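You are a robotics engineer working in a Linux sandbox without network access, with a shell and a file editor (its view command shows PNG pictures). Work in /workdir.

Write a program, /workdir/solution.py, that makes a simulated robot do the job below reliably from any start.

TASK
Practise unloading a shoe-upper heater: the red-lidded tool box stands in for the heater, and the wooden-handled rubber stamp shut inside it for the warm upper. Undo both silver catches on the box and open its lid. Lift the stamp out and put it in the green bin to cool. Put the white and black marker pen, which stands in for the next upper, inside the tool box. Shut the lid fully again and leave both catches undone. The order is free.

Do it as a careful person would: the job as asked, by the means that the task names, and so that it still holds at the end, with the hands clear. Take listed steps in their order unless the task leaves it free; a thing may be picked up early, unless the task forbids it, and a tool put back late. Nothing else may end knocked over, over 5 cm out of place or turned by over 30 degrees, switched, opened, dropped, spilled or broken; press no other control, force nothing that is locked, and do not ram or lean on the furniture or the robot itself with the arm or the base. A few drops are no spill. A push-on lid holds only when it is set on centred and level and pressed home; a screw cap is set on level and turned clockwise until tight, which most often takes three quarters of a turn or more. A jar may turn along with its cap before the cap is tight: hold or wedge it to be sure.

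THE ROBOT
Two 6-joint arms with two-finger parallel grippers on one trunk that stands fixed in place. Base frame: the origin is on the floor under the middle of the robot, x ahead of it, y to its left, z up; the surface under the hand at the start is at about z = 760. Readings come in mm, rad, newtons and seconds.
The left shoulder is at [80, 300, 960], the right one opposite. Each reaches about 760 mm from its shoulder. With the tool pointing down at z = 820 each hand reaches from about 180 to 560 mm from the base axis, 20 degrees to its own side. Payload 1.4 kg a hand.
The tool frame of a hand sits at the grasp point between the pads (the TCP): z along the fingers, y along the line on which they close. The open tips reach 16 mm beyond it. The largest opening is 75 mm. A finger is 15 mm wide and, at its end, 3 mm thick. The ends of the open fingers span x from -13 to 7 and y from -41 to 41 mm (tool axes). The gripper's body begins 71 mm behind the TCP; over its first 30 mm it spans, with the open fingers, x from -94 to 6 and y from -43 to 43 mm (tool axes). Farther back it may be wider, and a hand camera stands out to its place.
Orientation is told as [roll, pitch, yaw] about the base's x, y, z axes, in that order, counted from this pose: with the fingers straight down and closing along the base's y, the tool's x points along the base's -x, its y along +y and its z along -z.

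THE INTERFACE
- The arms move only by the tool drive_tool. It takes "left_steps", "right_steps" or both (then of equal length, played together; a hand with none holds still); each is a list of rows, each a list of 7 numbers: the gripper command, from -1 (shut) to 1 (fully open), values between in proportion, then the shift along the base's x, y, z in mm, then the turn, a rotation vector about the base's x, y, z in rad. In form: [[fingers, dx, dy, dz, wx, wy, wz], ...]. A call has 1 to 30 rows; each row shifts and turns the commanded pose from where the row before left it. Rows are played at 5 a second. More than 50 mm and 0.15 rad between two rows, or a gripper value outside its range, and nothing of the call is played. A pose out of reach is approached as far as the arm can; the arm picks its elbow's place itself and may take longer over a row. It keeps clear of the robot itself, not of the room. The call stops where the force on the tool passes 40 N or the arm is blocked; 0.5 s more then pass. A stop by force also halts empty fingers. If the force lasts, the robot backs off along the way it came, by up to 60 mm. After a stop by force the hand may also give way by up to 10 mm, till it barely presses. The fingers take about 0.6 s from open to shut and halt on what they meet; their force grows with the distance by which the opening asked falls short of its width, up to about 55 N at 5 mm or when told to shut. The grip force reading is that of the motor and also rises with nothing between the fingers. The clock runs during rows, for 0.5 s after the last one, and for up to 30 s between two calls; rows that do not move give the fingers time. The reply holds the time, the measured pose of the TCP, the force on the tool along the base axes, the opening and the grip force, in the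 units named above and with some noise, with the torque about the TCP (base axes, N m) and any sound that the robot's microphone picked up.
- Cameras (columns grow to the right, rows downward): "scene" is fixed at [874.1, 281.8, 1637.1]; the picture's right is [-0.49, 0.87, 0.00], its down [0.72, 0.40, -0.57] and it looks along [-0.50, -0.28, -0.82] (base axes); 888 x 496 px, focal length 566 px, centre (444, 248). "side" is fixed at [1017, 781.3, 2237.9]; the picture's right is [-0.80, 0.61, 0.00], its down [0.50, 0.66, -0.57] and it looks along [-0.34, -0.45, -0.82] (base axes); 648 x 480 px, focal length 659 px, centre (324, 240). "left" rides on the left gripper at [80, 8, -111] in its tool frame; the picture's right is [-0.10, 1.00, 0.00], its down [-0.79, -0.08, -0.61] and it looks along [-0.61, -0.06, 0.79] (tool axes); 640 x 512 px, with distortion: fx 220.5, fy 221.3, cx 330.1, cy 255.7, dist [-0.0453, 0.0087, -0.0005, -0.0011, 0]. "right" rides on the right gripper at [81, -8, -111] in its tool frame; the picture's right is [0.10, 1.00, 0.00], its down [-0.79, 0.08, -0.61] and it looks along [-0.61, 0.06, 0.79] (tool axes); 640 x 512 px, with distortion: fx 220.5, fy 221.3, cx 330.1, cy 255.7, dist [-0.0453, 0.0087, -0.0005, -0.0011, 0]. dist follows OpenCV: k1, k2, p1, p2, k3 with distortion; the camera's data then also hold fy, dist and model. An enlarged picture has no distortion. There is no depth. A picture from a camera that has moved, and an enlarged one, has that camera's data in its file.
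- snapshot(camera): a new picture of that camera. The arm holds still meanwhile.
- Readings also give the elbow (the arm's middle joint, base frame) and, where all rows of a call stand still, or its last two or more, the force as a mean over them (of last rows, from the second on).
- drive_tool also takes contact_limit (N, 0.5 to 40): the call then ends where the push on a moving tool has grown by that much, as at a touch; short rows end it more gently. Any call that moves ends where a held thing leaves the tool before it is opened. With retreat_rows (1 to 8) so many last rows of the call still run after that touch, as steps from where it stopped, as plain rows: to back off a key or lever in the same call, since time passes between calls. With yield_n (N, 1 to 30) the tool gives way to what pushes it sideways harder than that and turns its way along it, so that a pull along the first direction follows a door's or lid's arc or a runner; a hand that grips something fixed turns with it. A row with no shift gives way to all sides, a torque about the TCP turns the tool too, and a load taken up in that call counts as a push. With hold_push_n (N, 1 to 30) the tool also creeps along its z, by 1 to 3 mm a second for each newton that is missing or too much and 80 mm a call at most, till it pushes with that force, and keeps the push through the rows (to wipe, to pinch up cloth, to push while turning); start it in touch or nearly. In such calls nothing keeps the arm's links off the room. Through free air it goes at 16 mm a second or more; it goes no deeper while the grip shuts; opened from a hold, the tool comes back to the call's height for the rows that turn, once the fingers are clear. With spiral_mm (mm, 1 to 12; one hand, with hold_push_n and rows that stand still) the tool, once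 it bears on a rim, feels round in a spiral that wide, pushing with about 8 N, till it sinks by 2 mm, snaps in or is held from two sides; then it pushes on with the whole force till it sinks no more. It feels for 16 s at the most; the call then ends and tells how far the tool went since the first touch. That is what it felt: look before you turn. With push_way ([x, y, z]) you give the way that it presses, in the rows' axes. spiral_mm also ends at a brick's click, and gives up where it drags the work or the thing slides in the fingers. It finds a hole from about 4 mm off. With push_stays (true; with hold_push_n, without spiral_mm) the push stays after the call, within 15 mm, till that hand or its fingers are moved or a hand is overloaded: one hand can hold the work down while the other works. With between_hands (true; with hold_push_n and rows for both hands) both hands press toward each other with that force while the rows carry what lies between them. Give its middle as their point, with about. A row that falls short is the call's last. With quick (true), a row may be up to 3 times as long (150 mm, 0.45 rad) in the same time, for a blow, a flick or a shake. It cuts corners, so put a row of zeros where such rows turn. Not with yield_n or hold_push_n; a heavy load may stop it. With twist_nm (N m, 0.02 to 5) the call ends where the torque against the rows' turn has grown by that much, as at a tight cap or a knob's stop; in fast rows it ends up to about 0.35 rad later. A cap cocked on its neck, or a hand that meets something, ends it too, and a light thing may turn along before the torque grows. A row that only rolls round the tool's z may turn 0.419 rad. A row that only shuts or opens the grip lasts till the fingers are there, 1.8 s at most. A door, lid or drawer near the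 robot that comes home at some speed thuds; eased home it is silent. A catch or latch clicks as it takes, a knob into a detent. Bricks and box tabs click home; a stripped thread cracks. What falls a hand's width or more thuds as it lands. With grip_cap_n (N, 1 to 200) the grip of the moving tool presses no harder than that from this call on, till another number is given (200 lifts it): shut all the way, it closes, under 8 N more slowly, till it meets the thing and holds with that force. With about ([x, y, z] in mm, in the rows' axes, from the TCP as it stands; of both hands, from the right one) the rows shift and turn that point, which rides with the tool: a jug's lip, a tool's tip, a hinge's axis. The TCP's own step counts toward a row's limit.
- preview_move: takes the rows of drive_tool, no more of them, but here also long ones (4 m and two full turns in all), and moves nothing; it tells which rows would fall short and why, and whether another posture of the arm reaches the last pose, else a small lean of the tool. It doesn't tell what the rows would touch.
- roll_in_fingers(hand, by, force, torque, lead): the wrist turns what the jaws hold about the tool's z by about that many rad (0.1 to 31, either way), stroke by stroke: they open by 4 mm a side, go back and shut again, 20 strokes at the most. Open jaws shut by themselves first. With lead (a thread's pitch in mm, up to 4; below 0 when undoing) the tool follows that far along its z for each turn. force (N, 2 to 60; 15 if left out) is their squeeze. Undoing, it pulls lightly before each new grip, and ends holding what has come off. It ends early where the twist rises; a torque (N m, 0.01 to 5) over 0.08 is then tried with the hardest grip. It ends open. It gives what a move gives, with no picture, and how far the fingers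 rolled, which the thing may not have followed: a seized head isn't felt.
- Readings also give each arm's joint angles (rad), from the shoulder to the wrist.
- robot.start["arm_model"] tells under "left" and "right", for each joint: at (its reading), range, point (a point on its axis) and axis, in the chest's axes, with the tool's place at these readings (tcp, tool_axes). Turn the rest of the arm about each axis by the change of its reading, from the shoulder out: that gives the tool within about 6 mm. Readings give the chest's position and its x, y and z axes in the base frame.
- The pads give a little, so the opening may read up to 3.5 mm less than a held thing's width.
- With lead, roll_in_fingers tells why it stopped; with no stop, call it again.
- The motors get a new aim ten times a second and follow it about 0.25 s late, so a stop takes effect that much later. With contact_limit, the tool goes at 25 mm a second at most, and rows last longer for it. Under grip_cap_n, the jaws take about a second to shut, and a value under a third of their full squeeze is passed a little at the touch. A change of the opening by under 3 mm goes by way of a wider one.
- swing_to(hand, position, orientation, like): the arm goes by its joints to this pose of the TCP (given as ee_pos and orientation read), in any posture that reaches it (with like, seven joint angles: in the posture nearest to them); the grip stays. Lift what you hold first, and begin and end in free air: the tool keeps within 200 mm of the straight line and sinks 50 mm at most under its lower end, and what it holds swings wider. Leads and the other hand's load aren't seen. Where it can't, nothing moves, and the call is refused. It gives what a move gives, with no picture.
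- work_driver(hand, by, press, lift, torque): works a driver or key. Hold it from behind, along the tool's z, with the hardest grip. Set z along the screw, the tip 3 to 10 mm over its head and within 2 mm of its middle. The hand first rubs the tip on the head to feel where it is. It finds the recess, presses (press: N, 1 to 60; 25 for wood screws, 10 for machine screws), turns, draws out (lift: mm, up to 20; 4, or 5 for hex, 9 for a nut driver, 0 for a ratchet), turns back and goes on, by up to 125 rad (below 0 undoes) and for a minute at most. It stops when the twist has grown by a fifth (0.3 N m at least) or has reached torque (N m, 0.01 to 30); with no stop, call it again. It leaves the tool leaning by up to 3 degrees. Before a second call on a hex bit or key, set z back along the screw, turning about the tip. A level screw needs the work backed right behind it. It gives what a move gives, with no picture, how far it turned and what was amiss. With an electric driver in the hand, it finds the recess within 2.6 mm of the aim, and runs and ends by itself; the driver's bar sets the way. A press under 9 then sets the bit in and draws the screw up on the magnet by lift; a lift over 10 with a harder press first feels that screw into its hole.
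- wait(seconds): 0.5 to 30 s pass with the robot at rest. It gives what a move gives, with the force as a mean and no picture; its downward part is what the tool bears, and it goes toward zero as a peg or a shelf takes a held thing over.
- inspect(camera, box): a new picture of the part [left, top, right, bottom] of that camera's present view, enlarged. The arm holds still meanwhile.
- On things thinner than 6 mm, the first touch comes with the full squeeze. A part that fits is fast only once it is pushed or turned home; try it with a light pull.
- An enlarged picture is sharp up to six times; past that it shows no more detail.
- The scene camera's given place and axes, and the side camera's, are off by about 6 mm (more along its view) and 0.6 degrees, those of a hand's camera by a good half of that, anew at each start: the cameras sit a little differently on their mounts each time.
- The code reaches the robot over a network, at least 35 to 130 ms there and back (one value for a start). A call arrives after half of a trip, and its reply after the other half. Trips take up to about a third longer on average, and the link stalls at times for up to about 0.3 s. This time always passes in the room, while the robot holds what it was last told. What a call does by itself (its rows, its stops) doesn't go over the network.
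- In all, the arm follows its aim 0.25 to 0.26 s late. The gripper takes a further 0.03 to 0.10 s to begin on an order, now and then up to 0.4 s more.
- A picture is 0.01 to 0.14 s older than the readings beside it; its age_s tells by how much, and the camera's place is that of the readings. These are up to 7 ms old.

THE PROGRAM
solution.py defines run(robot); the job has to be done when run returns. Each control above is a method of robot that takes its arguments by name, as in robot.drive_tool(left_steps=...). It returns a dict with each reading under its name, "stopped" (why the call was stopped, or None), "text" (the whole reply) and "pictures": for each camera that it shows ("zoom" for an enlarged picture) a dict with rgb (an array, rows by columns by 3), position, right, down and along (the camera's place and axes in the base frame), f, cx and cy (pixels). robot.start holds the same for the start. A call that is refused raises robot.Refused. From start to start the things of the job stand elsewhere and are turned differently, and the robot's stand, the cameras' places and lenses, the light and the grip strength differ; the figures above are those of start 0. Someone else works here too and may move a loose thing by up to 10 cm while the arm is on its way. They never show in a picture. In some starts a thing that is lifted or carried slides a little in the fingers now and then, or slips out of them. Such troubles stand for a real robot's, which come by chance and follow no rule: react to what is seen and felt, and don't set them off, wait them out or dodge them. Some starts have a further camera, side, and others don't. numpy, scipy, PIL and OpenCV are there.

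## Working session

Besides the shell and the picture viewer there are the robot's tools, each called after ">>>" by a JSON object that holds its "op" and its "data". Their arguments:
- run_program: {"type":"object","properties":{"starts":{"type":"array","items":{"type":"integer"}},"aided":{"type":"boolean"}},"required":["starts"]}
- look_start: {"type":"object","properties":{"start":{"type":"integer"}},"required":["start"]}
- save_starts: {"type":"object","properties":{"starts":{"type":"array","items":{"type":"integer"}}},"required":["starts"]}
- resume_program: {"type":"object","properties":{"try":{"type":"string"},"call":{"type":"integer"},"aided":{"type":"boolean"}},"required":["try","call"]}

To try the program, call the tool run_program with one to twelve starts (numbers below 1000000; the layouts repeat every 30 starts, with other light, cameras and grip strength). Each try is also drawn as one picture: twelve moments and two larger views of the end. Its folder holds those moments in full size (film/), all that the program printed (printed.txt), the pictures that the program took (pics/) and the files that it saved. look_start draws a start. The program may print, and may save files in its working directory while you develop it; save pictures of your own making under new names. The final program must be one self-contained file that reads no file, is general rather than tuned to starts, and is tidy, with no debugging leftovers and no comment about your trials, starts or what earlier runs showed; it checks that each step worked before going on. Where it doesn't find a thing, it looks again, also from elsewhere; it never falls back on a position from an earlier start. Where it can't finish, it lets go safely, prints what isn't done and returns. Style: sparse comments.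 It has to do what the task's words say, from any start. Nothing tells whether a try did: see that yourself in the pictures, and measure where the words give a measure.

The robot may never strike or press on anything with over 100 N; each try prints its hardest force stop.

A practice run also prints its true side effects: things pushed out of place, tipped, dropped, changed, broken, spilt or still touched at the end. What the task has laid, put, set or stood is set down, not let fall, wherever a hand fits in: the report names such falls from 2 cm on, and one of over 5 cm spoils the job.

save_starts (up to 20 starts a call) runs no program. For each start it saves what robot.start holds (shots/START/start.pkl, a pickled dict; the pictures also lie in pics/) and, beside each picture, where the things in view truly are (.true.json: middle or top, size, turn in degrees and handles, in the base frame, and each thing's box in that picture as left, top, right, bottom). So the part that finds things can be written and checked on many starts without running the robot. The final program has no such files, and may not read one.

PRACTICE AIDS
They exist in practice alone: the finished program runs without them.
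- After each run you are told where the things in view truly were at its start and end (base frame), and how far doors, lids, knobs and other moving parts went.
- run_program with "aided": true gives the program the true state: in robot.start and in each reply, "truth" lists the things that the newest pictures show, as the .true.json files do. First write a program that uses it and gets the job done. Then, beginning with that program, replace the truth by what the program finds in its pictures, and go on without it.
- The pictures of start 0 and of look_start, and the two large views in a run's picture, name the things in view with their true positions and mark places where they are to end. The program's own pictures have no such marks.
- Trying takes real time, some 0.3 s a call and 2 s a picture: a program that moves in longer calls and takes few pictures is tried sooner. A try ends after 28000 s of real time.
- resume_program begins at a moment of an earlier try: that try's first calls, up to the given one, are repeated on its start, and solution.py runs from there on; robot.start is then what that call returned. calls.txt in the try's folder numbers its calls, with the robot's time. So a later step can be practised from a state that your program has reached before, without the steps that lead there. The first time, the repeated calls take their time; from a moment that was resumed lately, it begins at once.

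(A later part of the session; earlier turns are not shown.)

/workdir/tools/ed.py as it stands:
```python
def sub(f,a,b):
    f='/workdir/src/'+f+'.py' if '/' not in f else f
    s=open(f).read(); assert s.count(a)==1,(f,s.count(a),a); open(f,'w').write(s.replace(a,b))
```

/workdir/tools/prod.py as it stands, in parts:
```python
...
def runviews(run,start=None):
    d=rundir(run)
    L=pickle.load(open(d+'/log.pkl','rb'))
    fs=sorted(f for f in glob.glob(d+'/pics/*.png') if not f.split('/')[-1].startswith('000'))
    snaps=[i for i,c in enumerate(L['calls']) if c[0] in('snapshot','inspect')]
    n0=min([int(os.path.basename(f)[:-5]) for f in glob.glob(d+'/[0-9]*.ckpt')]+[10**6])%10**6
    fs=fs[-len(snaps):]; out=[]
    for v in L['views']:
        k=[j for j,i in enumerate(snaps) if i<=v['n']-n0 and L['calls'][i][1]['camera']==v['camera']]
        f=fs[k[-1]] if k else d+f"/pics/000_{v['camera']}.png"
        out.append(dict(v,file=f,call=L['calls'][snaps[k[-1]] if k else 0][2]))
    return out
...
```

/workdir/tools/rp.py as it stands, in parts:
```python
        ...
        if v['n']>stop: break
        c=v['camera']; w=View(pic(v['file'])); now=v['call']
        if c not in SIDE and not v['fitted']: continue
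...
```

```bash
cd /workdir/tools && python3 - <<'E'
from ed import sub
sub('/workdir/tools/prod.py',"call=L['calls'][snaps[k[-1]] if k else 0][2]))","call=L['calls'][snaps[k[-1]] if k else 0][2],now=[c[2] for c in L['calls'][:v['n']-n0+1] if 'left_opening' in c[2]][-1]))")
sub('/workdir/tools/rp.py',"now=v['call']","now=v['now']")
E
export OMP_NUM_THREADS=1 OPENBLAS_NUM_THREADS=1; python3 rp.py 32,34,35 old
```

```text
32.10 61 r72 r73 r69 76 76 r38! r55 r65 r25! r72 74 80 77 74 86 57 79 78
32.11 67 r57 r81 r70 88 76 61 39! 57 62 61 64 48! 47!
32.12 82 r78 r86 r75 82 83 77 74 79 77 85 54 73 84
32.13 85 r58 r38! r73 79 80 r36! r14! r60 r31! r64 76 84 71 74 94 73 79 84
32.14 70 r84 r87 r74 87 89 75 54 77 76 74 57 74 72
32.6 54 r68 r87 r73 86 81 76 48! 77 65 50 72 65 48!
32.7 53 r69 r78 r66 72 70 67 35! 67 70 72 55 63 67
32.9 64 r52 r71 r60 83 91 71 89 75 73 60 74 80 83
34.15 51 r53 r66 r66 78 71 72 69 73 72 60 70 73 80
34.16 79 r76 r77 r72 97 87 70 67 81 76 87 68 83 84
34.17 75 r77 r80 r86 83 82 79 63 80 75 75 70 75 67
34.18 74 r78 r77 r81 89 83 r53! r0! r0! r0! r62 r28! r59 77 84 83 73 55 71 76 81
34.20 68 r86 r81 r64 76 73 61 47! 66 59 69 41! 51 43!
34.27 48! r54 r48! r64 87 75 97
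35.19 71 r67 r75 r68 86 81 r76 r82 r44! r38! r47! 79 73 72 75 69 75 79 74
35.21 70 r90 r82 r73 77 68 72 66 76 73 85 77 79 82
35.22 56 r55 r71 r61 77 72 67 70 70 63 86 70 59 67
35.23 82 r78 r80 r88 79 74 78 82 79 60 68 60 74 77
35.24 19! r77 r78 r76 64 34! 31! 38! 30! 22! 30! 56 35! 61 26! 18!
35.26 75 r70 r72 r63 74 67 59 31! 57 63 52 53 62 65
35.28 80 r34! r41! r55 73 66 r0! r0! r46! r33! r39! 67 60 64 79 64 64 78 69 71
35.57 64 r59 r67 r56 89 78 92
[0.671, 0.867] 56
```

```bash
cd /workdir; ls; wc -l src/*.py; cat mk.sh; cat src/belief.py
```

```text
mk.sh
nn
notes.txt
pics
runs
shots
sm
solution.py
src
src_v0
src_v1
src_v2
start0
tools
v
  162 src/belief.py
  154 src/boxmodel.py
   76 src/cam.py
  252 src/carry.py
   53 src/coll.py
   72 src/dbg.py
   69 src/grasps.py
  139 src/job.py
  119 src/kin.py
  245 src/lid.py
   99 src/plan.py
  140 src/rig.py
  195 src/scene.py
  203 src/things.py
 1978 total
#!/bin/bash
# mk.sh [folder n] ; env LID=1 for lid pictures
cd /workdir
if [ -n "$1" ]; then J="restore(robot, '$1', $2)"; else J="Job(Recorder(robot))"; fi
( for m in kin cam boxmodel coll belief rig plan things grasps scene lid carry job dbg; do cat src/$m.py; echo; echo; done
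cat <<F
def run(robot):
    DBG['lidpics'] = ${LID:-0}; DBG['steps'] = ${STEPS:-999}
    try: $J.work()
    except Done: pass
    finally: dump()
F
) > solution.py
python3 -c "import solution"
CAMERA_MOUNT = {"left": nudge([80.4, 7.7, -110.9, -0.4965, -0.5473, 1.602]),
                "right": nudge([80.7, -7.8, -110.4, -0.534, -0.4838, 1.4155])}
# The open left gripper's outline as its own camera sees it, in the tool frame; the right is its mirror image.
GRIPPER_OUTLINE = [
    [[6.6, -62.4, -60.6], [6.1, -62.9, -53.4], [7.4, -45.0, -15.4], [6.3, -43.6, -4.9], [6.8, -40.2, 12.5]],
    [[5.7, -40.9, 15.5], [5.8, -37.8, 15.8]],
    [[3.5, -37.6, 15.6], [-6.4, -37.3, 13.9], [-47.9, -37.4, -45.2]],
    [[-38.8, 37.4, -34.8], [-5.8, 36.9, 12.6], [4.6, 37.3, 14.5]],
    [[5.9, 37.9, 15.8], [5.3, 40.8, 15.6]],
    [[6.8, 40.1, 11.9], [6.4, 43.4, -5.3], [7.9, 44.4, -15.1], [6.8, 59.9, -49.4], [6.4, 60.6, -69.3]],
    [[-0.3, -19.0, -70.5], [0.0, 0.5, -70.7]],
    [[0.4, 5.4, -59.7], [0.3, 26.4, -59.7]],
    [[-36.7, -27.7, -101.9], [-36.7, -27.7, -92.2]],
    [[-36.8, 27.4, -93.1], [-36.8, 27.4, -102.4]]]


def gripper_edges(hand):
    pieces = [np.linspace(p, q, int(np.clip(np.linalg.norm(np.subtract(q, p)) / 3, 2, 8)) + 1)
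              for line in GRIPPER_OUTLINE for p, q in zip(line, line[1:])]
    a, b = np.vstack([p[1:] for p in pieces]), np.vstack([p[:-1] for p in pieces])
    if hand == "right":
        a, b = b * [1, -1, 1], a * [1, -1, 1]
    return a, b, np.full(len(a), HAND_EDGE)


class Belief:
    """Kalman filter over the box's place, its lid's angle and the errors of arms and cameras."""

    PLAY = np.array([1.8, 1.8, 1.8, 0.005, 0.005, 0.005])

    def __init__(self):
        spreads = {"box": [15, 15, 0.06], "lid": [0.002]}
        for camera in ("scene", "side"):
            spreads[camera] = [4, 4, 7, 0.007, 0.007, 0.007]
        for hand in SIDE:
            spreads[hand, "joints"] = np.radians([0.8, 0.9, 0.9, 2.2, 1.8, 3.5])
            spreads[hand, "root"] = [3, 3, 2]
            spreads[hand, "mount"] = [2.5, 2.5, 4.5, 0.004, 0.004, 0.004]
            spreads[hand, "play"] = self.PLAY
        ends = np.cumsum([len(s) for s in spreads.values()])
        self.part = {key: slice(end - len(s), end) for (key, s), end in zip(spreads.items(), ends)}
        self.x = np.zeros(ends[-1])
        self.P = np.diag(np.concatenate(list(spreads.values())) ** 2.0)
        self.seen_at = {hand: np.zeros(6) for hand in SIDE}

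    def box_at(self, x):
        bx, by, yaw = x[self.part["box"]]
        return pose(turn([0, 0, yaw]), [bx, by, TABLE_Z])

    @property
    def box(self):
        return self.box_at(self.x)

    @property
    def lid(self):
        return self.x[self.part["lid"]][0]

    def reset(self, key, value, spread):
        part = self.part[key]
        self.x[part] = value
        self.P[part, :] = self.P[:, part] = 0
        self.loosen(key, spread)

    def loosen(self, key, spread):
        self.P[self.part[key], self.part[key]] += np.diag(np.square(spread))

    def likeness(self, hand, q):
        return 0.9 * np.exp(-np.sum((q - self.seen_at[hand]) ** 2, axis=-1) / 0.8)

    def tool(self, hand, q, x=None, play=None):
        """Where the tool truly is when the joints read q."""
        x = self.x if x is None else x
        play = self.likeness(hand, q) if play is None else play
        T = shifted(tool_pose(hand, q + x[self.part[hand, "joints"]]), x[self.part[hand, "root"]])
        return T @ nudge(play * x[self.part[hand, "play"]])

    def reading_for(self, hand, T):
        """The joint readings at which the tool truly is at T."""
        offsets = self.x[self.part[hand, "joints"]]
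        T = shifted(T, -self.x[self.part[hand, "root"]])
        play = self.likeness(hand, joints_for(hand, T)[0] - offsets) * self.x[self.part[hand, "play"]]
        return joints_for(hand, T @ inverse(nudge(play)))[0] - offsets

    def absorb(self, G, change, information):
        S = G @ self.P @ G.T
        gain = self.P @ G.T
        self.x = self.x + gain @ np.linalg.solve(S, change)
        self.P = self.P - gain @ np.linalg.solve(information @ S + np.eye(len(S)), information) @ gain.T
        self.P = (self.P + self.P.T) / 2

    def see_gripper(self, hand, view):
        part = self.part[hand, "mount"]
        edges = gripper_edges(hand)
        change, information, _, share = fit_edges(
            view, lambda x: edges,
            lambda x, points, kind: apply(inverse(CAMERA_MOUNT[hand] @ nudge(self.x[part] + x)), points),
            self.P[part, part], 20)
        if share > 0.7:
            self.absorb(np.eye(len(self.x))[part], change, information)
        return share > 0.7

    def camera_model(self, camera, view, q):
        """The camera's pose as a function of the state."""
        if camera not in SIDE:
            given = view.T
            return lambda x: given @ nudge(x[self.part[camera]])
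        part, keep = self.part[camera, "play"], self.likeness(camera, q)
        self.x[part] *= keep
        self.P[part, :] *= keep
        self.P[:, part] *= keep
        self.loosen((camera, "play"), self.PLAY * np.sqrt(1 - keep ** 2))
        self.seen_at[camera] = q
        return lambda x: self.tool(camera, q, x, 1.0) @ CAMERA_MOUNT[camera] @ nudge(x[self.part[camera, "mount"]])

    def see_box(self, camera_at, view):
        start, lid = inverse(self.box) @ camera_at(self.x), self.lid
        _, G = slopes(lambda x: np.r_[nudge_of(inverse(self.box_at(x) @ start) @ camera_at(x)), x[self.part["lid"]]],
                      self.x)
        prior = G @ self.P @ G.T

        def placed(x, points, kind):
            points = np.where(kind[:, None] == BODY_EDGE, points, apply(lid_pose(x[6]), points))
            return apply(inverse(start @ nudge(x)), points)

        fits = [fit_edges(view, lambda x: box_edges((start @ nudge(x))[:3, 3], lid + x[6]), placed, prior, reach)
                for reach in (12, 45)]
        change, information, count, share = max(fits, key=lambda fit: fit[2])
        surprise = change @ np.linalg.solve(prior, change)
        good = count >= 25 and share >= 0.5 and (surprise < 60 or share > 0.7)
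        note(f"   fit n={count} share={share:.2f} surprise={surprise:.0f} d={change[:3].round(1)} {np.degrees(change[3:]).round(1)}")
        if good:
            self.absorb(G, change, information)
        return good


def plan_view(view, image, low, high, z, cell):
    """An image resampled on a level grid (rows along y), and where the picture shows that grid."""
    x, y = np.meshgrid(np.arange(low[0], high[0], cell), np.arange(low[1], high[1], cell))
    pixels = view.project(np.stack([x, y, np.full(x.shape, z)], -1))
    return view.sample(pixels, image), view.shows(pixels)


def find_box(views):
    """x, y and yaw of the largest lid-shaped red patch, with its front toward the robot."""
    low, high, cell = np.array([0.0, -800.0]), np.array([1200.0, 800.0]), 8.0
    evidence = 0
    for view in views:
        red, shown = plan_view(view, redness(view.soft), low, high, TABLE_Z + 160, cell)
        evidence = evidence + (2 * red - 1) * shown
    x, y = np.meshgrid(*[np.arange(-36, 37) * cell] * 2)
    best = (0.0, None)
    for yaw in np.radians(np.arange(0, 180, 2.5)):
        along, across = x * np.cos(yaw) + y * np.sin(yaw), y * np.cos(yaw) - x * np.sin(yaw)
        out = np.maximum(np.abs(along) - BOX_HALF[0], np.abs(across) - BOX_HALF[1])
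        kernel = np.clip(-out / 10, -1, 1) * (out < 35)
        score = cv2.filter2D(np.float32(evidence), -1, np.float32(kernel / np.abs(kernel).sum()))
        row, col = np.unravel_index(score.argmax(), score.shape)
        if score[row, col] > best[0]:
            place = low + cell * np.array([col, row])
            away = place @ [-np.sin(yaw), np.cos(yaw)] > 0
            best = (score[row, col], np.r_[place, yaw if away else yaw - np.pi])
    return best[1] if best[0] > 0.35 else None
```

```bash
cd /workdir; cat src/cam.py src/boxmodel.py; cat tools/rp.py
```

```text
class View:
    """A picture with its lens and the camera's pose T."""

    def __init__(self, picture):
        self.rgb = np.ascontiguousarray(np.asarray(picture["rgb"])[..., :3])
        self.soft = cv2.GaussianBlur(self.rgb.astype(np.float32), (0, 0), 0.8)
        self.hidden = np.zeros(self.rgb.shape[:2], np.float32)
        self.size = np.array(self.rgb.shape[1::-1])
        self.focal = np.array([picture["f"], picture.get("fy", picture["f"])], float)
        self.centre = np.array([picture["cx"], picture["cy"]], float) - 0.5
        self.dist = np.array(picture.get("dist", np.zeros(5)), float)
        R = np.stack([picture[k] for k in ("right", "down", "along")], 1)
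        self.T = pose(turn(turn_of(R)), picture["position"])

    @property
    def eye(self):
        return self.T[:3, 3]

    def pixels_of(self, local):
        depth = np.maximum(local[..., 2], 1e-3)
        x, y = local[..., 0] / depth, local[..., 1] / depth
        shrink = np.minimum(1, 3.0 / np.maximum(np.hypot(x, y), 1e-9))
        x, y = x * shrink, y * shrink
        k1, k2, p1, p2 = self.dist[:4]
        rr = x * x + y * y
        gain = 1 + k1 * rr + k2 * rr * rr
        bent = np.stack([x * gain + 2 * p1 * x * y + p2 * (rr + 2 * x * x),
                         y * gain + 2 * p2 * x * y + p1 * (rr + 2 * y * y)], -1)
        return bent * self.focal + self.centre

    def project(self, points):
        return self.pixels_of((np.asarray(points, float) - self.eye) @ self.T[:3, :3])

    def shows(self, pixels, border=0):
        inside = ((pixels >= border) & (pixels <= self.size - 1 - border)).all(-1)
        return inside & (self.sample(pixels, self.hidden) < 0.5)

    def rays(self, pixels):
        flat = ((np.asarray(pixels, float) - self.centre) / self.focal).reshape(-1, 1, 2)
        xy = cv2.undistortPoints(flat, np.eye(3), self.dist)[:, 0]
        return unit(np.c_[xy, np.ones(len(xy))]) @ self.T[:3, :3].T

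    def on_plane(self, pixels, z):
        rays = self.rays(pixels)
        return self.eye + rays * ((z - self.eye[2]) / np.minimum(rays[:, 2:], -1e-3))

    def sample(self, pixels, image=None):
        image = self.soft if image is None else image
        where = [pixels[..., 1], pixels[..., 0]]
        if image.ndim == 2:
            return ndimage.map_coordinates(image, where, order=1, mode="nearest")
        return np.stack([self.sample(pixels, image[..., c]) for c in range(image.shape[2])], -1)


def ramp(x, low, high):
    return np.clip((x - low) / (high - low), 0, 1)


def redness(rgb):
    r, g, b = np.moveaxis(rgb, -1, 0)
    return ramp((r - g - 0.7 * np.maximum(g - b, 0)) / (r + 12), 0.10, 0.22)


def woodness(rgb):
    r, g, b = np.moveaxis(rgb, -1, 0)
    return ramp((np.minimum(r, g) - b) / (r + 12), 0.06, 0.2) * (1 - redness(rgb)) * (1 - greenness(rgb))


def greenness(rgb):
    r, g, b = np.moveaxis(rgb, -1, 0)
    return ramp((g - np.maximum(r, b)) / (g + 12), 0.10, 0.2)


def darkness(rgb):
    top = rgb.max(-1)
    return ramp(top, 125, 85) * ramp((top - rgb.min(-1)) / (top + 12), 0.36, 0.22)
# The tool box's frame: on the bench under its middle, x to its right, y to its hinge.
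TABLE_Z = 760.0
BOX_HALF = np.array([200.0, 104.0])
RIM_Z, LID_TOP = 123.3, 180.0
HINGE = np.array([0.0, 106.0, 124.0])
LID_OPEN = np.radians(105)
HANDLE = np.array([0.0, 0.0, 196.0])
CATCH_X = (-112.0, 112.0)
CATCH_PIVOT = np.array([0.0, -106.0, 99.0])
LID_EDGE, BODY_EDGE, PAD_EDGE, HAND_EDGE = range(4)
EDGE_WEIGHT = np.array([1.0, 0.4, 1.0, 1.0])


def hinged(pivot, angle):
    R = turn([angle, 0, 0])
    return pose(R, pivot - R @ pivot)


def lid_pose(angle):
    return hinged(HINGE, -angle)


def rounded_outline(half, radius, counts, z):
    arcs = []
    for k, corner in enumerate([(1, 1), (-1, 1), (-1, -1), (1, -1)]):
        a = (k + np.linspace(0, 1, 6)) * np.pi / 2
        arcs.append(np.c_[np.cos(a), np.sin(a)] * radius + (np.asarray(half) - radius) * corner)
    ring = np.vstack([np.vstack([arcs[k], np.linspace(arcs[k][-1], arcs[(k + 1) % 4][0], counts[k % 2])[1:-1]])
                      for k in range(4)])
    return np.c_[ring, np.full(len(ring), z)]


def shell(profile):
    return np.array([rounded_outline(BOX_HALF - inset, max(15.4 - inset, 2), (40, 20), z) for inset, z in profile])


LID_SHELL = shell([(2.3 * t, RIM_Z + t * (LID_TOP - 14 - RIM_Z)) for t in np.arange(6) / 6]
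                  + [(16.3 - 14 * np.cos(a), LID_TOP - 14 + 14 * np.sin(a)) for a in np.linspace(0, np.pi / 2, 6)])
BODY_SHELL = shell([(8.1 * (1 - t), RIM_Z * t - 1) for t in np.linspace(0, 1, 13)])
LID_PADS = [rounded_outline([41.1, 65.5], 8, (7, 11), 178.9) + [x, 0, 0] for x in (-139.8, 139.8)]


def outline_of(mesh, eye, underside):
    """Segments along which the visible side of a shell ends."""
    ahead = np.roll(mesh, -1, 1)
    normal = np.cross(ahead[:-1] - mesh[:-1], mesh[1:] - mesh[:-1])
    seen = (normal * (eye - mesh[:-1])).sum(-1) > 0
    n = mesh.shape[1]
    capped = np.vstack([np.full(n, underside and eye[2] < mesh[0, 0, 2]), seen, np.full(n, eye[2] > mesh[-1, 0, 2])])
    i, j = np.nonzero(capped[1:] != capped[:-1])
    flip = capped[i + 1, j][:, None]
    a, b = np.where(flip, mesh[i, j], ahead[i, j]), np.where(flip, ahead[i, j], mesh[i, j])
    i, j = np.nonzero(seen != np.roll(seen, 1, 1))
    flip = seen[i, j][:, None]
    return (np.vstack([a, np.where(flip, mesh[i + 1, j], mesh[i, j])]),
            np.vstack([b, np.where(flip, mesh[i, j], mesh[i + 1, j])]))


def crosses(eye, points, low, high, beyond=1.0):
    """Whether the lines of sight to points pass through an upright block."""
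    way = points - eye
    way = np.where(np.abs(way) < 1e-6, 1e-6, way)
    t0, t1 = (np.asarray(low) - eye) / way, (np.asarray(high) - eye) / way
    enter, leave = np.minimum(t0, t1).max(-1), np.maximum(t0, t1).min(-1)
    return (enter < leave) & (leave > 0) & (enter < beyond)


def box_edges(eye, angle):
    """The box's edges that show from eye, as segments with the inside on their left."""
    L = lid_pose(angle)
    lid_eye = apply(inverse(L), eye)
    handle = [-90, -15, 180], [90, 15, 215]
    a, b = outline_of(LID_SHELL, lid_eye, angle > 0.05)
    keep = ~crosses(lid_eye, a, *handle, 9) & ~crosses(lid_eye, a, [-45, -116, 121], [45, -104.5, 137], 9)
    parts = [(apply(L, a[keep]), apply(L, b[keep]), LID_EDGE)]
    if lid_eye[2] > LID_TOP + 40:
        for pad in LID_PADS:
            keep = ~crosses(lid_eye, pad, *handle)
            parts.append((apply(L, pad[keep]), apply(L, np.roll(pad, -1, 0)[keep]), PAD_EDGE))
    a, b = outline_of(BODY_SHELL, eye, False)
    keep = ~crosses(lid_eye, apply(inverse(L), (a + b) / 2), [-203, -107, 121], [203, 107, 180])
    parts.append((a[keep], b[keep], BODY_EDGE))
    a, b = (np.vstack([part[k] for part in parts]) for k in (0, 1))
    kind = np.concatenate([np.full(len(part[0]), part[2]) for part in parts])
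    middle = (a + b) / 2
    keep = (np.linalg.norm(b - a, axis=1) > 5) & ~crosses(eye, middle, [-186, -90, 3], [186, 90, 100])
    keep &= ~crosses(eye, middle, [-193, -101, 100], [193, 101, 121], 0.95)
    for x in CATCH_X:
        keep &= ~crosses(eye, middle, [x - 25, -132, 90], [x + 25, -104.5, 148], 9)
        for y in (-101, 101):
            keep &= ~crosses(eye, middle, [1.3 * x - 25, y - 7, -3], [1.3 * x + 25, y + 7, 110], 1.05)
    return a[keep], b[keep], kind[keep]


def match_edges(view, a, b, kind, reach):
    """Searches across segments, given in the camera's frame, for the edge that each should show."""
    middle = view.pixels_of((a + b) / 2)
    along = unit(view.pixels_of(b) - view.pixels_of(a))
    outward = np.c_[-along[:, 1], along[:, 0]]
    steps = np.arange(-reach - 4, reach + 5)
    line = middle[:, None] + steps[:, None] * outward[:, None]
    rgb = sum(view.sample(line + k * along[:, None]) for k in (-1.5, 0, 1.5)) / 3
    inner, outer = (rgb[:, :-8] + rgb[:, 1:-7]) / 2, (rgb[:, 8:] + rgb[:, 7:-1]) / 2
    fits = np.choose(kind[:, None], [
        redness(inner) * (1 - redness(outer)),
        darkness(inner) * woodness(outer),
        redness(outer) * ramp(outer[..., 0] - inner[..., 0], 5, 15) * ramp(inner[..., 0] / (outer[..., 0] + 1), 0.55, 0.7),
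        ramp(outer.max(-1) / (inner.max(-1) + 8), 1.0, 1.5) * ramp(np.ptp(inner, axis=-1), 45, 25)])
    slope = np.linalg.norm(rgb[:, 2:] - rgb[:, :-2], axis=-1)
    score = fits * slope[:, 3:-3] ** 0.5 * view.shows(line[:, 4:-4], 4) * np.exp(-(steps[4:-4] / reach) ** 2 / 2)
    score *= (slope[:, 3:-3] >= slope[:, 2:-4]) & (slope[:, 3:-3] >= slope[:, 4:-2])
    rows, best = np.arange(len(a)), score.argmax(1)
    left, peak, right = (slope[rows, best + k] for k in (2, 3, 4))
    offset = steps[best + 4] + np.clip((right - left) / np.maximum(4 * peak - 2 * left - 2 * right, 1e-3), -0.5, 0.5)
    shown = view.shows(middle, 4) & (a[:, 2] > 20) & (b[:, 2] > 20)
    found = shown & (fits[rows, best] > 0.35) & (score[rows, best] > 0.6)
    return middle + offset[:, None] * outward, outward, found, shown


def nudge(x):
    return pose(turn(x[3:6]), x[:3])


def nudge_of(T):
    return np.r_[T[:3, 3], turn_of(T[:3, :3])]


def slopes(function, x, step=1e-4):
    value = function(x)
    return value, np.stack([(function(x + e) - value) / step for e in np.eye(len(x)) * step], 1)


def fit_edges(view, edges, placed, prior, first_reach, guess=0.0):
    """Robust fit of parameters x, zero-mean with covariance prior, to the edges in a picture.

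    edges(x) gives the model's segments, placed(x, points, kind) their place in the camera's frame.
    Returns x, its information matrix, the number of edges that fit and their share of those in view.
    """
    stiffness = np.linalg.inv(prior)
    x = np.zeros(len(prior)) + guess
    for reach in [r for r in (60, 45, 30, 20, 12, 8, 5, 4, 3) if r <= first_reach]:
        a, b, kind = edges(x)
        pixels, outward, found, shown = match_edges(view, placed(x, a, kind), placed(x, b, kind), kind, reach)
        if found.sum() < 10:
            return x, 0 * prior, 0, 0.0
        middle, kind, pixels, outward = (a + b)[found] / 2, kind[found], pixels[found], outward[found]
        for k in range(4):
            miss, J = slopes(lambda x: ((view.pixels_of(placed(x, middle, kind)) - pixels) * outward).sum(1), x)
            scale = max(reach / (2 + 1.5 * k), 0.7)
            weight = EDGE_WEIGHT[kind] / (1 + (miss / scale) ** 2) ** 2 / (4 * scale ** 2)
            information = J.T @ (J * weight[:, None])
            x = x - np.linalg.solve(information + stiffness, J.T @ (weight * miss) + stiffness @ x)
    good = int((np.abs(miss) < 1.5).sum())
    return x, information, good, good / shown.sum()
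from prod import *
import time
if len(sys.argv)>2 and sys.argv[2]=='old': exec(open('/tmp/belief_old.py').read())
last=['']
def note(*a,**k):
    if a and 'fit n' in str(a[0]): last[0]=a[0]
import prod; prod.note=note
import re
runs=[]
for r in sys.argv[1].split(','):
    runs+=[r] if '.' in r else [r+'.'+d.split('start')[-1] for d in sorted(glob.glob(f'/workdir/runs/{int(r):03d}_*'))]
tot=[];t0=time.time()
for r in runs:
    V=[v for v in runviews(r)]; b=Belief(); out=[]
    b.reset('box',find_box([View(pic(v['file'])) for v in V[:2] if v['camera'] not in SIDE]),[15,15,.06])
    stop=[int(l.split()[0]) for l in open(rundir(r)+'/notes.txt') if "('lift', 4)" in l or ' handle ' in l and 'cheapest' not in l][0]
    for v in V:
        if v['n']>stop: break
        c=v['camera']; w=View(pic(v['file'])); now=v['now']
        if c not in SIDE and not v['fitted']: continue
        if c in SIDE and now[c+'_opening']>74: b.see_gripper(c,w)
        at=b.camera_model(c,w,Q(now,c) if c in SIDE else None); w.T=at(b.x)
        for h in SIDE: hide_arm(w,*arm_balls(h,joints_for(h,b.tool(h,Q(now,h)))[0],v['op'][h],v['load'][h]))
        g=b.see_box(at,w) if b.see_box.__code__.co_argcount==3 else b.see_box(c,at,w)
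        if c in SIDE:
            n,sh,su=re.match(r'.*n=(\d+) share=([\d.]+) surprise=(\d+)',last[0]).groups()
            out.append(f"{c[0] if c=='right' else ''}{round(float(sh)*100)}{'' if g else '!'}{'W' if 'wide' in last[0] else ''}"); tot.append((float(sh),g))
    print(r,' '.join(out),flush=True)
print(np.mean(tot,0).round(3).tolist(),round(time.time()-t0))
```

```bash
cd /workdir; cat src/scene.py src/rig.py src/plan.py src/coll.py
```

```text
POSTURES = np.random.default_rng(2).uniform([-0.4, -0.4, 0.6, -1.3, 0.7, -1.7], [1.1, 1.3, 2.6, 1.4, 2.4, 1.7], (60000, 6))
GAZE = unit([0, -0.4, 1])
# Places to look from and at, in the frame of the box as it was found.
BOX_SIGHTS = [("left", [-60, -260, 380], [0, 0, 150]), ("left", [200, -260, 330], [0, 0, 150])]
BENCH_SIGHTS = [("right", [380, -60, 330], [240, 0, 40]), ("right", [310, 130, 330], [200, 130, 30])]
MORE_SIGHTS = [("right", [220, 150, 340], [120, 200, 0]), ("right", [330, 20, 230], [340, 80, 0]),
               ("left", [30, -110, 330], [10, 10, 20]), ("right", [120, -30, 330], [20, 0, 0]),
               ("left", [150, -230, 250], [180, -130, 0])]


def inside(frame, half, T):
    return T is not None and (np.abs(apply(inverse(frame), T[:3, 3])[:2]) < half).all()


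class Scene:
    """What is known of the box and the things round it."""

    def __init__(self, robot):
        self.rig = Rig(robot)
        self.belief = self.rig.belief
        self.where = {PEN: None, STAMP: None, BIN: None}
        self.lost_at = dict.fromkeys(self.where, np.zeros(2))
        self.set_down = {PEN: False, STAMP: False}
        self.home, self.bench_views = None, []

    @property
    def box(self):
        return self.belief.box

    @property
    def lid_is_open(self):
        return self.belief.lid > 1

    @property
    def box_is_aside(self):
        shift, angle = gap_between(self.box, self.home)
        return shift > 28 or angle > 0.2

    def stamp_is_in_bin(self):
        return self.where[BIN] is not None and inside(self.where[BIN], BIN_HALF - 8, self.where[STAMP])

    def pen_is_in_box(self):
        return inside(self.box, BOX_HALF - 8, self.where[PEN])

    def containers(self, lid=None):
        blocks = box_blocks(self.box, self.belief.lid if lid is None else lid)
        if self.where[BIN] is not None:
            blocks += tub(shifted(self.where[BIN], -UP * BIN_HEIGHT / 2), BIN_HALF, 4, FLOOR, BIN_HEIGHT)
        return blocks

    def space(self, hand, lid=None, without=None, mate_joints=REST):
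        """The room for an arm; the cluttered back of the bench counts as solid."""
        blocks, back = self.containers(lid), 290.0
        if lid and self.box_is_aside and not self.lid_is_open:
            blocks += box_blocks(self.home, lid)
        for shape in (PEN, STAMP):
            T, balls = self.where[shape], shape.balls
            if T is not None:
                back = max(back, apply(inverse(self.home), T[:3, 3])[1] + 70)
                if shape is not without:
                    blocks.append(block(T, (balls[:, :3] - balls[:, 3:]).min(0), (balls[:, :3] + balls[:, 3:]).max(0)))
        blocks.append(block(self.home, [-900, back, 0], [600, 900, 420]))
        return Space(self.rig, hand, blocks, mate_joints)

    def swing(self, hand, q):
        if np.abs(self.rig.joints(hand) - q).max() > 0.03:
            self.space(hand, mate_joints=self.rig.joints(other(hand))).go(q)

    def reach(self, hand, T):
        """Takes one tool to a pose through free air, with the other arm out of the way."""
        self.swing(other(hand), REST)
        self.swing(hand, joints_for(hand, T)[0])

    def look_from(self, hand, eye, target):
        eye, target = apply(self.home, [eye, target])
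        C = tool_pose(hand, POSTURES) @ CAMERA_MOUNT[hand]
        askew = np.arccos((unit(target - C[:, :3, 3]) * (C[:, :3, :3] @ GAZE)).sum(1))
        cost = (np.linalg.norm(C[:, :3, 3] - eye, axis=1) / 60 + (askew / 0.3) ** 2
                + np.linalg.norm((POSTURES - self.rig.joints(hand)) * JOINT_COST, axis=1))
        T = tool_pose(hand, POSTURES[np.argsort(cost)[:1000]])
        cost = self.space(hand).rate(T[:, None], np.sort(cost)[:1000], 45, 35)
        if np.isinf(cost.min()):
            raise Trouble("there is no place to look from")
        self.reach(hand, T[cost.argmin()])
        return self.rig.look(hand)

    def overview(self):
        return [self.rig.look(camera) for camera in self.rig.fixed_cameras]

    def take_box_at(self, place):
        self.belief.reset("box", place, [15, 15, 0.06])
        for camera in self.rig.fixed_cameras + list(SIDE):
            self.rig.look(camera)
        self.home = self.box

    def come_to_box(self, hand, T):
        """Takes a tool near the shut box, makes sure that this still stands there, and gives the hand's view."""
        self.reach(hand, T)
        place = find_box([self.rig.look(camera, calibrate=False) for camera in self.rig.fixed_cameras])
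        shift = 0 if place is None else np.linalg.norm(place[:2] - self.box[:2, 3])
        view = self.rig.look(hand, calibrate=shift < 50)
        note("come_to_box", round(shift), view.fitted)
        if shift > 30 and not view.fitted and not self.overview()[0].fitted:
            self.take_box_at(place)
            raise Trouble("the tool box is no longer where it was")
        return view

    def survey(self):
        rig = self.rig
        place = find_box([View(rig.picture(camera)) for camera in rig.fixed_cameras])
        if place is None:
            for hand in SIDE:
                rig.glide(hand, shifted(rig.tool(hand), (TABLE_Z + 260 - rig.tool(hand)[2, 3]) * UP), 25)
                rig.play(hand, [REST])
            place = find_box([View(rig.picture(camera)) for camera in rig.fixed_cameras + list(SIDE)])
        if place is None:
            raise Trouble("the tool box can't be seen")
        self.take_box_at(place)
        self.bench_views = [self.look_from(*sight) for sight in BENCH_SIGHTS]
        for sight in BOX_SIGHTS:
            self.look_from(*sight)
        self.bench_views += self.overview()
        self.home = self.box
        for shape in (BIN, PEN):
            self.where[shape] = self.spot(shape, self.bench_views, apply(self.box, [200, 50, 0]), 350)
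            note("survey", shape.name, off(self, shape))

    def spot(self, shape, views, middle, reach):
        blocks = box_blocks(self.box, self.belief.lid) if shape is BIN else self.containers()
        return find(shape, views, blocks + TRUNK, middle, reach, self.where[shape])

    def lose(self, shape, T):
        self.where[shape], self.lost_at[shape] = None, apply(inverse(self.home), T[:3, 3])[:2]

    def seek(self, shape):
        """Looks for a thing from one place after another, beginning where it was lost."""
        for sight in sorted(BENCH_SIGHTS + MORE_SIGHTS, key=lambda sight: np.linalg.norm(sight[2][:2] - self.lost_at[shape])):
            views = [self.look_from(*sight), self.rig.look("scene")]
            self.where[shape] = self.spot(shape, views, apply(self.home, [150, 30, 0]), 420)
            note("seek", shape.name, off(self, shape))
            if self.where[shape] is not None:
                return
        raise Trouble(f"the {shape.name} can't be found")

    def look_again(self, hand, shapes, forget=True):
        """Finds things anew near where they were; a small one that isn't seen may be forgotten."""
        views = [self.rig.look(hand), self.rig.look("scene")]
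        for shape in shapes:
            if self.where[shape] is not None:
                found = self.spot(shape, views, self.where[shape][:3, 3], 140)
                if found is not None:
                    self.where[shape] = found
                elif forget and shape is not BIN:
                    self.lose(shape, self.where[shape])
                note("again", shape.name, found is not None and off(self, shape))

    def bareness(self, points):
        """From 0 to 1, how surely the bench is bare at these points; the pen's own place counts as bare."""
        wood, count = 0.0, 0.05
        for view in self.bench_views:
            pixels = view.project(points)
            shown = view.shows(pixels) & np.isinf(first_hit(self.containers(0), view.eye, unit(points - view.eye)))
            wood, count = wood + shown * woodness(view.sample(pixels)), count + shown
        return wood / count

    def place_box(self, pictures):
        """Finds the box anew after it may have been shifted."""
        for spread in ([3, 3, 0.012], [15, 15, 0.06]):
            self.belief.loosen("box", spread)
            if [self.rig.look(*shot).fitted for shot in pictures.items()][0]:
                break
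        note("place_box", spread, truth(self))

    def read_lid(self, hand):
        """Tells from where the red is whether the lid is open or shut, and places the box anew."""
        pictures = {camera: self.rig.picture(camera) for camera in self.rig.fixed_cameras + [hand]}
        views = [self.rig.look(*shot, False) for shot in pictures.items()]
        red = []
        for angle in (0, LID_OPEN):
            points = apply(self.box @ lid_pose(angle), np.stack(grid(np.arange(-170, 171, 10), np.arange(-90, 50, 10), [155]), 1))
            red.append(np.concatenate([redness(view.sample(view.project(points)))[view.shows(view.project(points))]
                                       for view in views] + [[0]]).mean())
        self.belief.reset("lid", LID_OPEN * (red[1] > red[0]), [0.002])
        note("read_lid", np.round(red, 2).tolist())
        self.place_box(pictures)

    def lid_is_ajar(self):
        """Measures the angle of the lowered lid."""
        self.belief.reset("lid", 0, [0.05])
        self.look_from(*BOX_SIGHTS[1])
        self.overview()
        angle = self.belief.lid
        note("ajar", np.degrees(angle).round(2))
        self.belief.reset("lid", 0, [0.002])
        return angle > np.radians(2.5)
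FULL_OPENING = 75.0
FRICTION_LAG = np.radians([0.15, 0.45, 0.45, 0.35, 0.38, 0.3])
JOINT_STIFFNESS = np.array([80e3, 80e3, 80e3, 10e3, 10e3, 10e3])


class Trouble(Exception):
    """A step that didn't work."""


class Slip(Trouble):
    """A move that ended because something left the fingers."""


Held = namedtuple("Held", "shape in_tool")


def bulk_of(held):
    return held and np.c_[apply(held.in_tool, held.shape.balls[:, :3]), held.shape.balls[:, 3]]


def other(hand):
    return "left" if hand == "right" else "right"


def jacobian(hand, q):
    return slopes(lambda x: tool_pose(hand, x)[:3, 3], q)[1]


def gap_between(A, B):
    return np.linalg.norm(A[:3, 3] - B[:3, 3]), np.linalg.norm(turn_of(A[:3, :3] @ B[:3, :3].T))


def poses_between(A, B, step):
    shift, angle = gap_between(A, B)
    spin = turn_of(B[:3, :3] @ A[:3, :3].T)
    t = np.linspace(0, 1, int(max(shift / step, angle / 0.1)) + 2)[1:, None]
    return pose(turn(t * spin) @ A[:3, :3], (1 - t) * A[:3, 3] + t * B[:3, 3])


def joints_between(hand, a, b, step):
    probe = tool_pose(hand, np.linspace(a, b, 9))
    shift, angle = 8 * np.max([gap_between(A, B) for A, B in zip(probe, probe[1:])], 0)
    return np.linspace(a, b, int(max(shift / step, angle / 0.135)) + 2)[1:]


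class Rig:
    """The robot seen through its calibration: it moves to true poses and takes placed pictures."""

    def __init__(self, robot):
        self.robot, self.now = robot, robot.start
        self.belief = Belief()
        self.fixed_cameras = [name for name in ("scene", "side") if name in robot.start["pictures"]]
        self.aim = {hand: self.reading(hand) for hand in SIDE}
        self.asked = {hand: FULL_OPENING for hand in SIDE}
        self.held = {hand: None for hand in SIDE}

    def reading(self, hand):
        return np.delete(self.now[hand + "_joint angles"], 2)

    def opening(self, hand):
        return self.now[hand + "_opening"]

    def tool(self, hand):
        return self.belief.tool(hand, self.reading(hand))

    def joints(self, hand):
        return joints_for(hand, self.tool(hand))[0]

    def lag(self, hand):
        """How far the tool is held off its command."""
        return (tool_pose(hand, self.reading(hand)) - tool_pose(hand, self.aim[hand]))[:3, 3]

    def play(self, hand, aims, opening=None, **options):
        """Commands joint readings one after another, the fingers going evenly to a new opening."""
        aims = [self.aim[hand], *aims]
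        aims = np.vstack([joints_between(hand, a, b, 42) for a, b in zip(aims, aims[1:])])
        opening = self.asked[hand] if opening is None else opening
        fingers = np.linspace(self.asked[hand], opening, len(aims) + 1)[1:] * 2 / FULL_OPENING - 1
        self.asked[hand] = opening
        for first in range(0, len(aims), 30):
            part = aims[first:first + 30]
            T = tool_pose(hand, np.vstack([self.aim[hand], part]))
            rows = np.c_[np.clip(fingers[first:first + 30], -1, 1), np.diff(T[:, :3, 3], axis=0),
                         turn_of(T[1:, :3, :3] @ np.swapaxes(T[:-1, :3, :3], 1, 2))]
            self.now = self.robot.drive_tool(**{hand + "_steps": rows.tolist()}, **options)
            self.aim[hand] = self.reading(hand) if self.now["stopped"] else part[-1]
            if self.now["stopped"]:
                kind = Slip if "left the tool" in self.now["stopped"] else Trouble
                raise kind(f"the {hand} arm was stopped: {self.now['stopped']}")

    def track(self, hand, poses, push=None, opening=None):
        """Follows true poses, leading by the joints' friction and by the force to push with."""
        targets = np.array([self.belief.reading_for(hand, T) for T in poses])
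        lead, aims = np.clip(self.aim[hand] - self.reading(hand), -FRICTION_LAG, FRICTION_LAG), []
        pushes = np.broadcast_to(np.zeros(3) if push is None else push, (len(targets), 3))
        for before, q, force in zip([self.reading(hand), *targets], targets, pushes):
            lead = np.clip(lead + 2 * (q - before), -FRICTION_LAG, FRICTION_LAG)
            aims.append(q + lead + (force @ jacobian(hand, q) / JOINT_STIFFNESS if force.any() else 0))
        self.play(hand, aims, opening)

    def glide(self, hand, T, step=12, push=None, opening=None):
        self.track(hand, poses_between(self.tool(hand), T, step), push, opening)

    def settle(self, hand, T, within=1.5):
        """Works the tool onto a pose in free air."""
        target = self.belief.reading_for(hand, T)
        for _ in range(5):
            if gap_between(self.tool(hand), T)[0] < within:
                break
            miss = target - self.reading(hand)
            lead = self.aim[hand] + miss - target
            slack = (np.abs(miss) > 0.002) & (lead * np.sign(miss) < 0.6 * FRICTION_LAG)
            lead = np.where(slack, 0.6 * FRICTION_LAG * np.sign(miss), lead)
            self.play(hand, [target + np.clip(lead, -4 * FRICTION_LAG, 4 * FRICTION_LAG)])
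        note(f"   settle {_} {gap_between(self.tool(hand), T)[0]:.1f}", level=2)

    def set_fingers(self, hand, opening, force=200):
        self.asked[hand] = opening
        self.play(hand, [self.aim[hand]] * 3, grip_cap_n=force)

    def release(self, hand, opening):
        self.held[hand], self.asked[hand] = None, self.opening(hand)
        self.play(hand, [self.aim[hand]] * 4, opening)

    def look(self, camera, picture=None, calibrate=True):
        """A picture placed by the calibration, which the box and the gripper in it improve."""
        view = View(picture or self.picture(camera))
        if camera in SIDE and self.opening(camera) > FULL_OPENING - 1:
            self.belief.see_gripper(camera, view)
        camera_at = self.belief.camera_model(camera, view, self.reading(camera) if camera in SIDE else None)
        view.T = camera_at(self.belief.x)
        for hand in SIDE:
            hide_arm(view, *arm_balls(hand, self.joints(hand), self.opening(hand), bulk_of(self.held[hand])))
        view.fitted = calibrate and self.belief.see_box(camera_at, view)
        view.T = camera_at(self.belief.x)
        note(view=view, camera=camera, rig=self)
        return view

    def picture(self, camera):
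        return self.robot.snapshot(camera=camera)["pictures"][camera]
TRUNK = [block(pose(), [-70, -450, 700], [185, 450, 872]), block(pose(), [-90, -40, 700], [0, 40, 1900])]
BENCH = block(pose(), [-2000, -2000, 0], [2000, 2000, TABLE_Z])
LOW_CLUTTER = 16.0
REST = np.array([-0.15, -0.15, 1.55, 1.25, np.pi / 2, 0.0])
DETOURS = np.random.default_rng(1).uniform([-0.4, -0.5, 0.7, -0.9, 1.0, -1.6], [1.0, 0.9, 2.3, 1.4, 2.1, 1.6], (500, 6))
JOINT_COST = np.array([1.0, 1.0, 0.8, 0.6, 0.5, 0.25])


def tub(T, half, wall, floor, height):
    (x, y), w = half, wall
    return [block(T, [-x, -y, 0], [x, y, floor]),
            block(T, [-x, -y, 0], [x, w - y, height]), block(T, [-x, y - w, 0], [x, y, height]),
            block(T, [-x, -y, 0], [w - x, y, height]), block(T, [x - w, -y, 0], [x, y, height])]


def box_blocks(box, angle):
    lid = box @ lid_pose(angle)
    return tub(box, BOX_HALF, 10, 4, RIM_Z) + [
        block(lid, [*-BOX_HALF, RIM_Z], [*BOX_HALF, LID_TOP]),
        block(lid, [-86, -13, LID_TOP], [86, 13, 212]),
        block(lid, [-36, -115, 126], [36, -104, 134]),
        block(box, HINGE - [200, 5, 5], HINGE + [200, 5, 5]),
        *[block(box, [x - 17, -152, 84], [x + 17, -104, 144]) for x in CATCH_X]]


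class Space:
    """The room that one arm has among solid blocks and the other arm."""

    def __init__(self, rig, hand, blocks, mate_joints):
        self.rig, self.hand, self.blocks = rig, hand, blocks + TRUNK + [BENCH]
        self.opening, self.load = rig.opening(hand), bulk_of(rig.held[hand])
        centres, radii = arm_balls(other(hand), mate_joints, FULL_OPENING)
        fingers = apply(tool_pose(other(hand), mate_joints), [-10, 0, -25])
        self.mate = np.vstack([np.c_[centres, radii + 25][radii > 20], [*fingers, 105]])

    def gaps(self, q):
        """The room left by the fingers with their load, and by the rest of the arm."""
        centres, radii = arm_balls(self.hand, q, self.opening, self.load)
        gap = distance_to(self.blocks, centres)
        for *centre, radius in self.mate:
            gap = np.minimum(gap, np.linalg.norm(centres - centre, axis=-1) - radius)
        near = FINGERS + (0 if self.load is None else len(self.load))
        gap[..., near:] = np.minimum(gap[..., near:], centres[..., near:, 2] - TABLE_Z - LOW_CLUTTER)
        return (gap - radii)[..., :near].min(-1), (gap - radii)[..., near:].min(-1)

    def gap(self, q):
        return np.minimum(*self.gaps(q))

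    def passes(self, a, b, margin):
        q = np.linspace(a, b, int(np.abs((b - a) * JOINT_COST).sum() / 0.05) + 3)
        gap = self.gap(q)
        gone = np.r_[0, np.cumsum(np.linalg.norm(np.diff(tool_pose(self.hand, q)[:, :3, 3], axis=0), axis=1))]
        needed = np.minimum(gap[0] + 0.12 * gone, gap[-1] + 0.12 * (gone[-1] - gone)) - 4
        return (gap >= np.minimum(needed, margin)).all()

    def route(self, start, goal, margin=35):
        """The shortest clear way through a fixed cloud of postures, checked lazily."""
        if self.passes(start, goal, margin):
            return [goal]
        ends = tool_pose(self.hand, np.array([start, goal]))[:, None]
        ways = np.array([up * UP - back * ends[..., :3, 2] for up in (0, 50, 120) for back in (0, 50, 120)][1:])
        near, slack = joints_for(self.hand, shifted(ends, ways).reshape(-1, 4, 4))
        nodes = np.vstack([start, goal, near[slack > 0.03], DETOURS[self.gap(DETOURS) > margin + 15]])
        cost = np.linalg.norm((nodes[:, None] - nodes) * JOINT_COST, axis=-1) + 0.15
        cleared = set()
        for _ in range(400):
            before = csgraph.dijkstra(cost, indices=1, return_predecessors=True)[1]
            way = [0]
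            while way[-1] != 1 and before[way[-1]] >= 0:
                way.append(before[way[-1]])
            for leg in set(zip(way, way[1:])) - cleared:
                if self.passes(nodes[leg[0]], nodes[leg[1]], margin):
                    cleared.add(leg)
                else:
                    cost[leg] = cost[leg[::-1]] = 0
            if way[-1] == 1 and cleared.issuperset(zip(way, way[1:])):
                return list(nodes[way[1:]])
        raise Trouble(f"the {self.hand} arm has no clear way")

    def go(self, goal):
        way = [self.rig.joints(self.hand)]
        way += self.route(way[0], goal)
        q = np.vstack([joints_between(self.hand, a, b, 30) for a, b in zip(way, way[1:])])
        self.rig.track(self.hand, tool_pose(self.hand, q))

    def rate(self, moves, cost, finger_room=-np.inf, arm_room=12):
        """The cost of each series of tool poses, raised where reach or room is short; only the cheapest are finite."""
        q, slack = joints_for(self.hand, moves)
        slack = slack.min(-1)
        cost = np.where(slack > 0.06, cost + 4 * np.maximum(0.25 - slack, 0), np.inf)
        order, batch = np.argsort(cost)[:np.isfinite(cost).sum()], 1200 // moves.shape[1]
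        total = np.full(len(cost), np.inf)
        for picks in (order[k:k + batch] for k in range(0, len(order), batch)):
            if cost[picks[0]] > total.min() + 1:
                break
            fingers, arm = (gap.min(-1) for gap in self.gaps(q[picks]))
            tight = np.maximum(arm_room + 20 - arm, 0) / 15 + np.maximum(finger_room + 8 - fingers, 0) / 8
            total[picks] = np.where((fingers > finger_room) & (arm > arm_room), cost[picks] + tight, np.inf)
        return total
FINGER_BALLS = np.array([
    [3, 1.5, 12, 4], [2, 2, 2, 5], [-8, 2, 0, 5], [1, 3, -12, 6], [-11, 3, -12, 6], [-23, 3, -14, 6],
    [-2, 7, -28, 9], [-20, 7, -28, 9], [-38, 7, -30, 9], [-5, 12, -48, 12], [-30, 12, -50, 12],
    [-55, 12, -50, 12], [-80, 12, -61, 12], [-5, 14, -62, 12]], float)
HAND_BALLS = np.array(
    [[x, y, -76, 14] for x in (-82, -57, -32, -7) for y in (-32, 0, 32)]
    + [[-44, 0, z, 32] for z in (-105, -135, -166)] + [[-85, 0, -105, 17]]
    + [[x, 0, -119, 10] for x in (5, 25, 45, 65)] + [[88, 0, -120, 22]], float)
WRIST_BALLS = np.array([[-40, 0, 0, 35], [-62, 0, 0, 38], [-45, 0, -40, 34], [0, 0, -74, 44]], float)
FOREARM_BALLS = np.array([[0, 0, 0, 48], [-45, 0, 45, 42], [-38, 0, 90, 36], [-28, 0, 130, 34],
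                          [-19, 0, 170, 34], [-9, 0, 210, 36]], float)
UPPER_BALLS = np.array([[0, 0, z, 38] for z in (110, 160, 210)], float)
FINGERS = 2 * len(FINGER_BALLS)


def tool_balls(opening, load=None):
    finger = FINGER_BALLS + [0, opening / 2, 0, 0]
    return np.vstack([finger, finger * [1, -1, 1, 1]] + ([] if load is None else [load]) + [HAND_BALLS])


def arm_balls(hand, q, opening, load=None):
    """Centres and radii of balls that cover the arm: fingers first, then what they hold."""
    parts = list(zip(arm_frames(hand, q)[::-1], (tool_balls(opening, load), WRIST_BALLS, FOREARM_BALLS, UPPER_BALLS)))
    centres = [balls[:, :3] @ np.swapaxes(T[..., :3, :3], -1, -2) + T[..., None, :3, 3] for T, balls in parts]
    return np.concatenate(centres, -2), np.concatenate([balls[:, 3] for _, balls in parts])


def block(T, low, high):
    low, high = np.array(low, float), np.array(high, float)
    return inverse(T @ pose(p=(low + high) / 2)), (high - low) / 2


def distance_to(blocks, points):
    flat = points.reshape(-1, 3)
    nearest = np.full(len(flat), np.inf)
    for into, half in blocks:
        x, y, z = np.abs(into[:3, :3] @ flat.T + into[:3, 3:]) - half[:, None]
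        outside = np.sqrt(np.maximum(x, 0) ** 2 + np.maximum(y, 0) ** 2 + np.maximum(z, 0) ** 2)
        nearest = np.minimum(nearest, outside + np.minimum(np.maximum(np.maximum(x, y), z), 0))
    return nearest.reshape(points.shape[:-1])


def hide_arm(view, centres, radii):
    """Marks in a view what an arm covers."""
    local = apply(inverse(view.T), centres)
    pixels = view.pixels_of(local)
    sizes = radii * view.focal[0] / np.maximum(local[:, 2], 1) + 4
    ahead = local[:, 2] > radii + 35
    for (u, v), size in zip(pixels[ahead], sizes[ahead]):
        cv2.circle(view.hidden, (int(u), int(v)), int(size), 1.0, -1)
    for finger in np.split(np.arange(FINGERS), 2):
        if ahead[finger].all():
            cv2.fillConvexPoly(view.hidden, cv2.convexHull(np.int32(pixels[finger])), 1.0)
```

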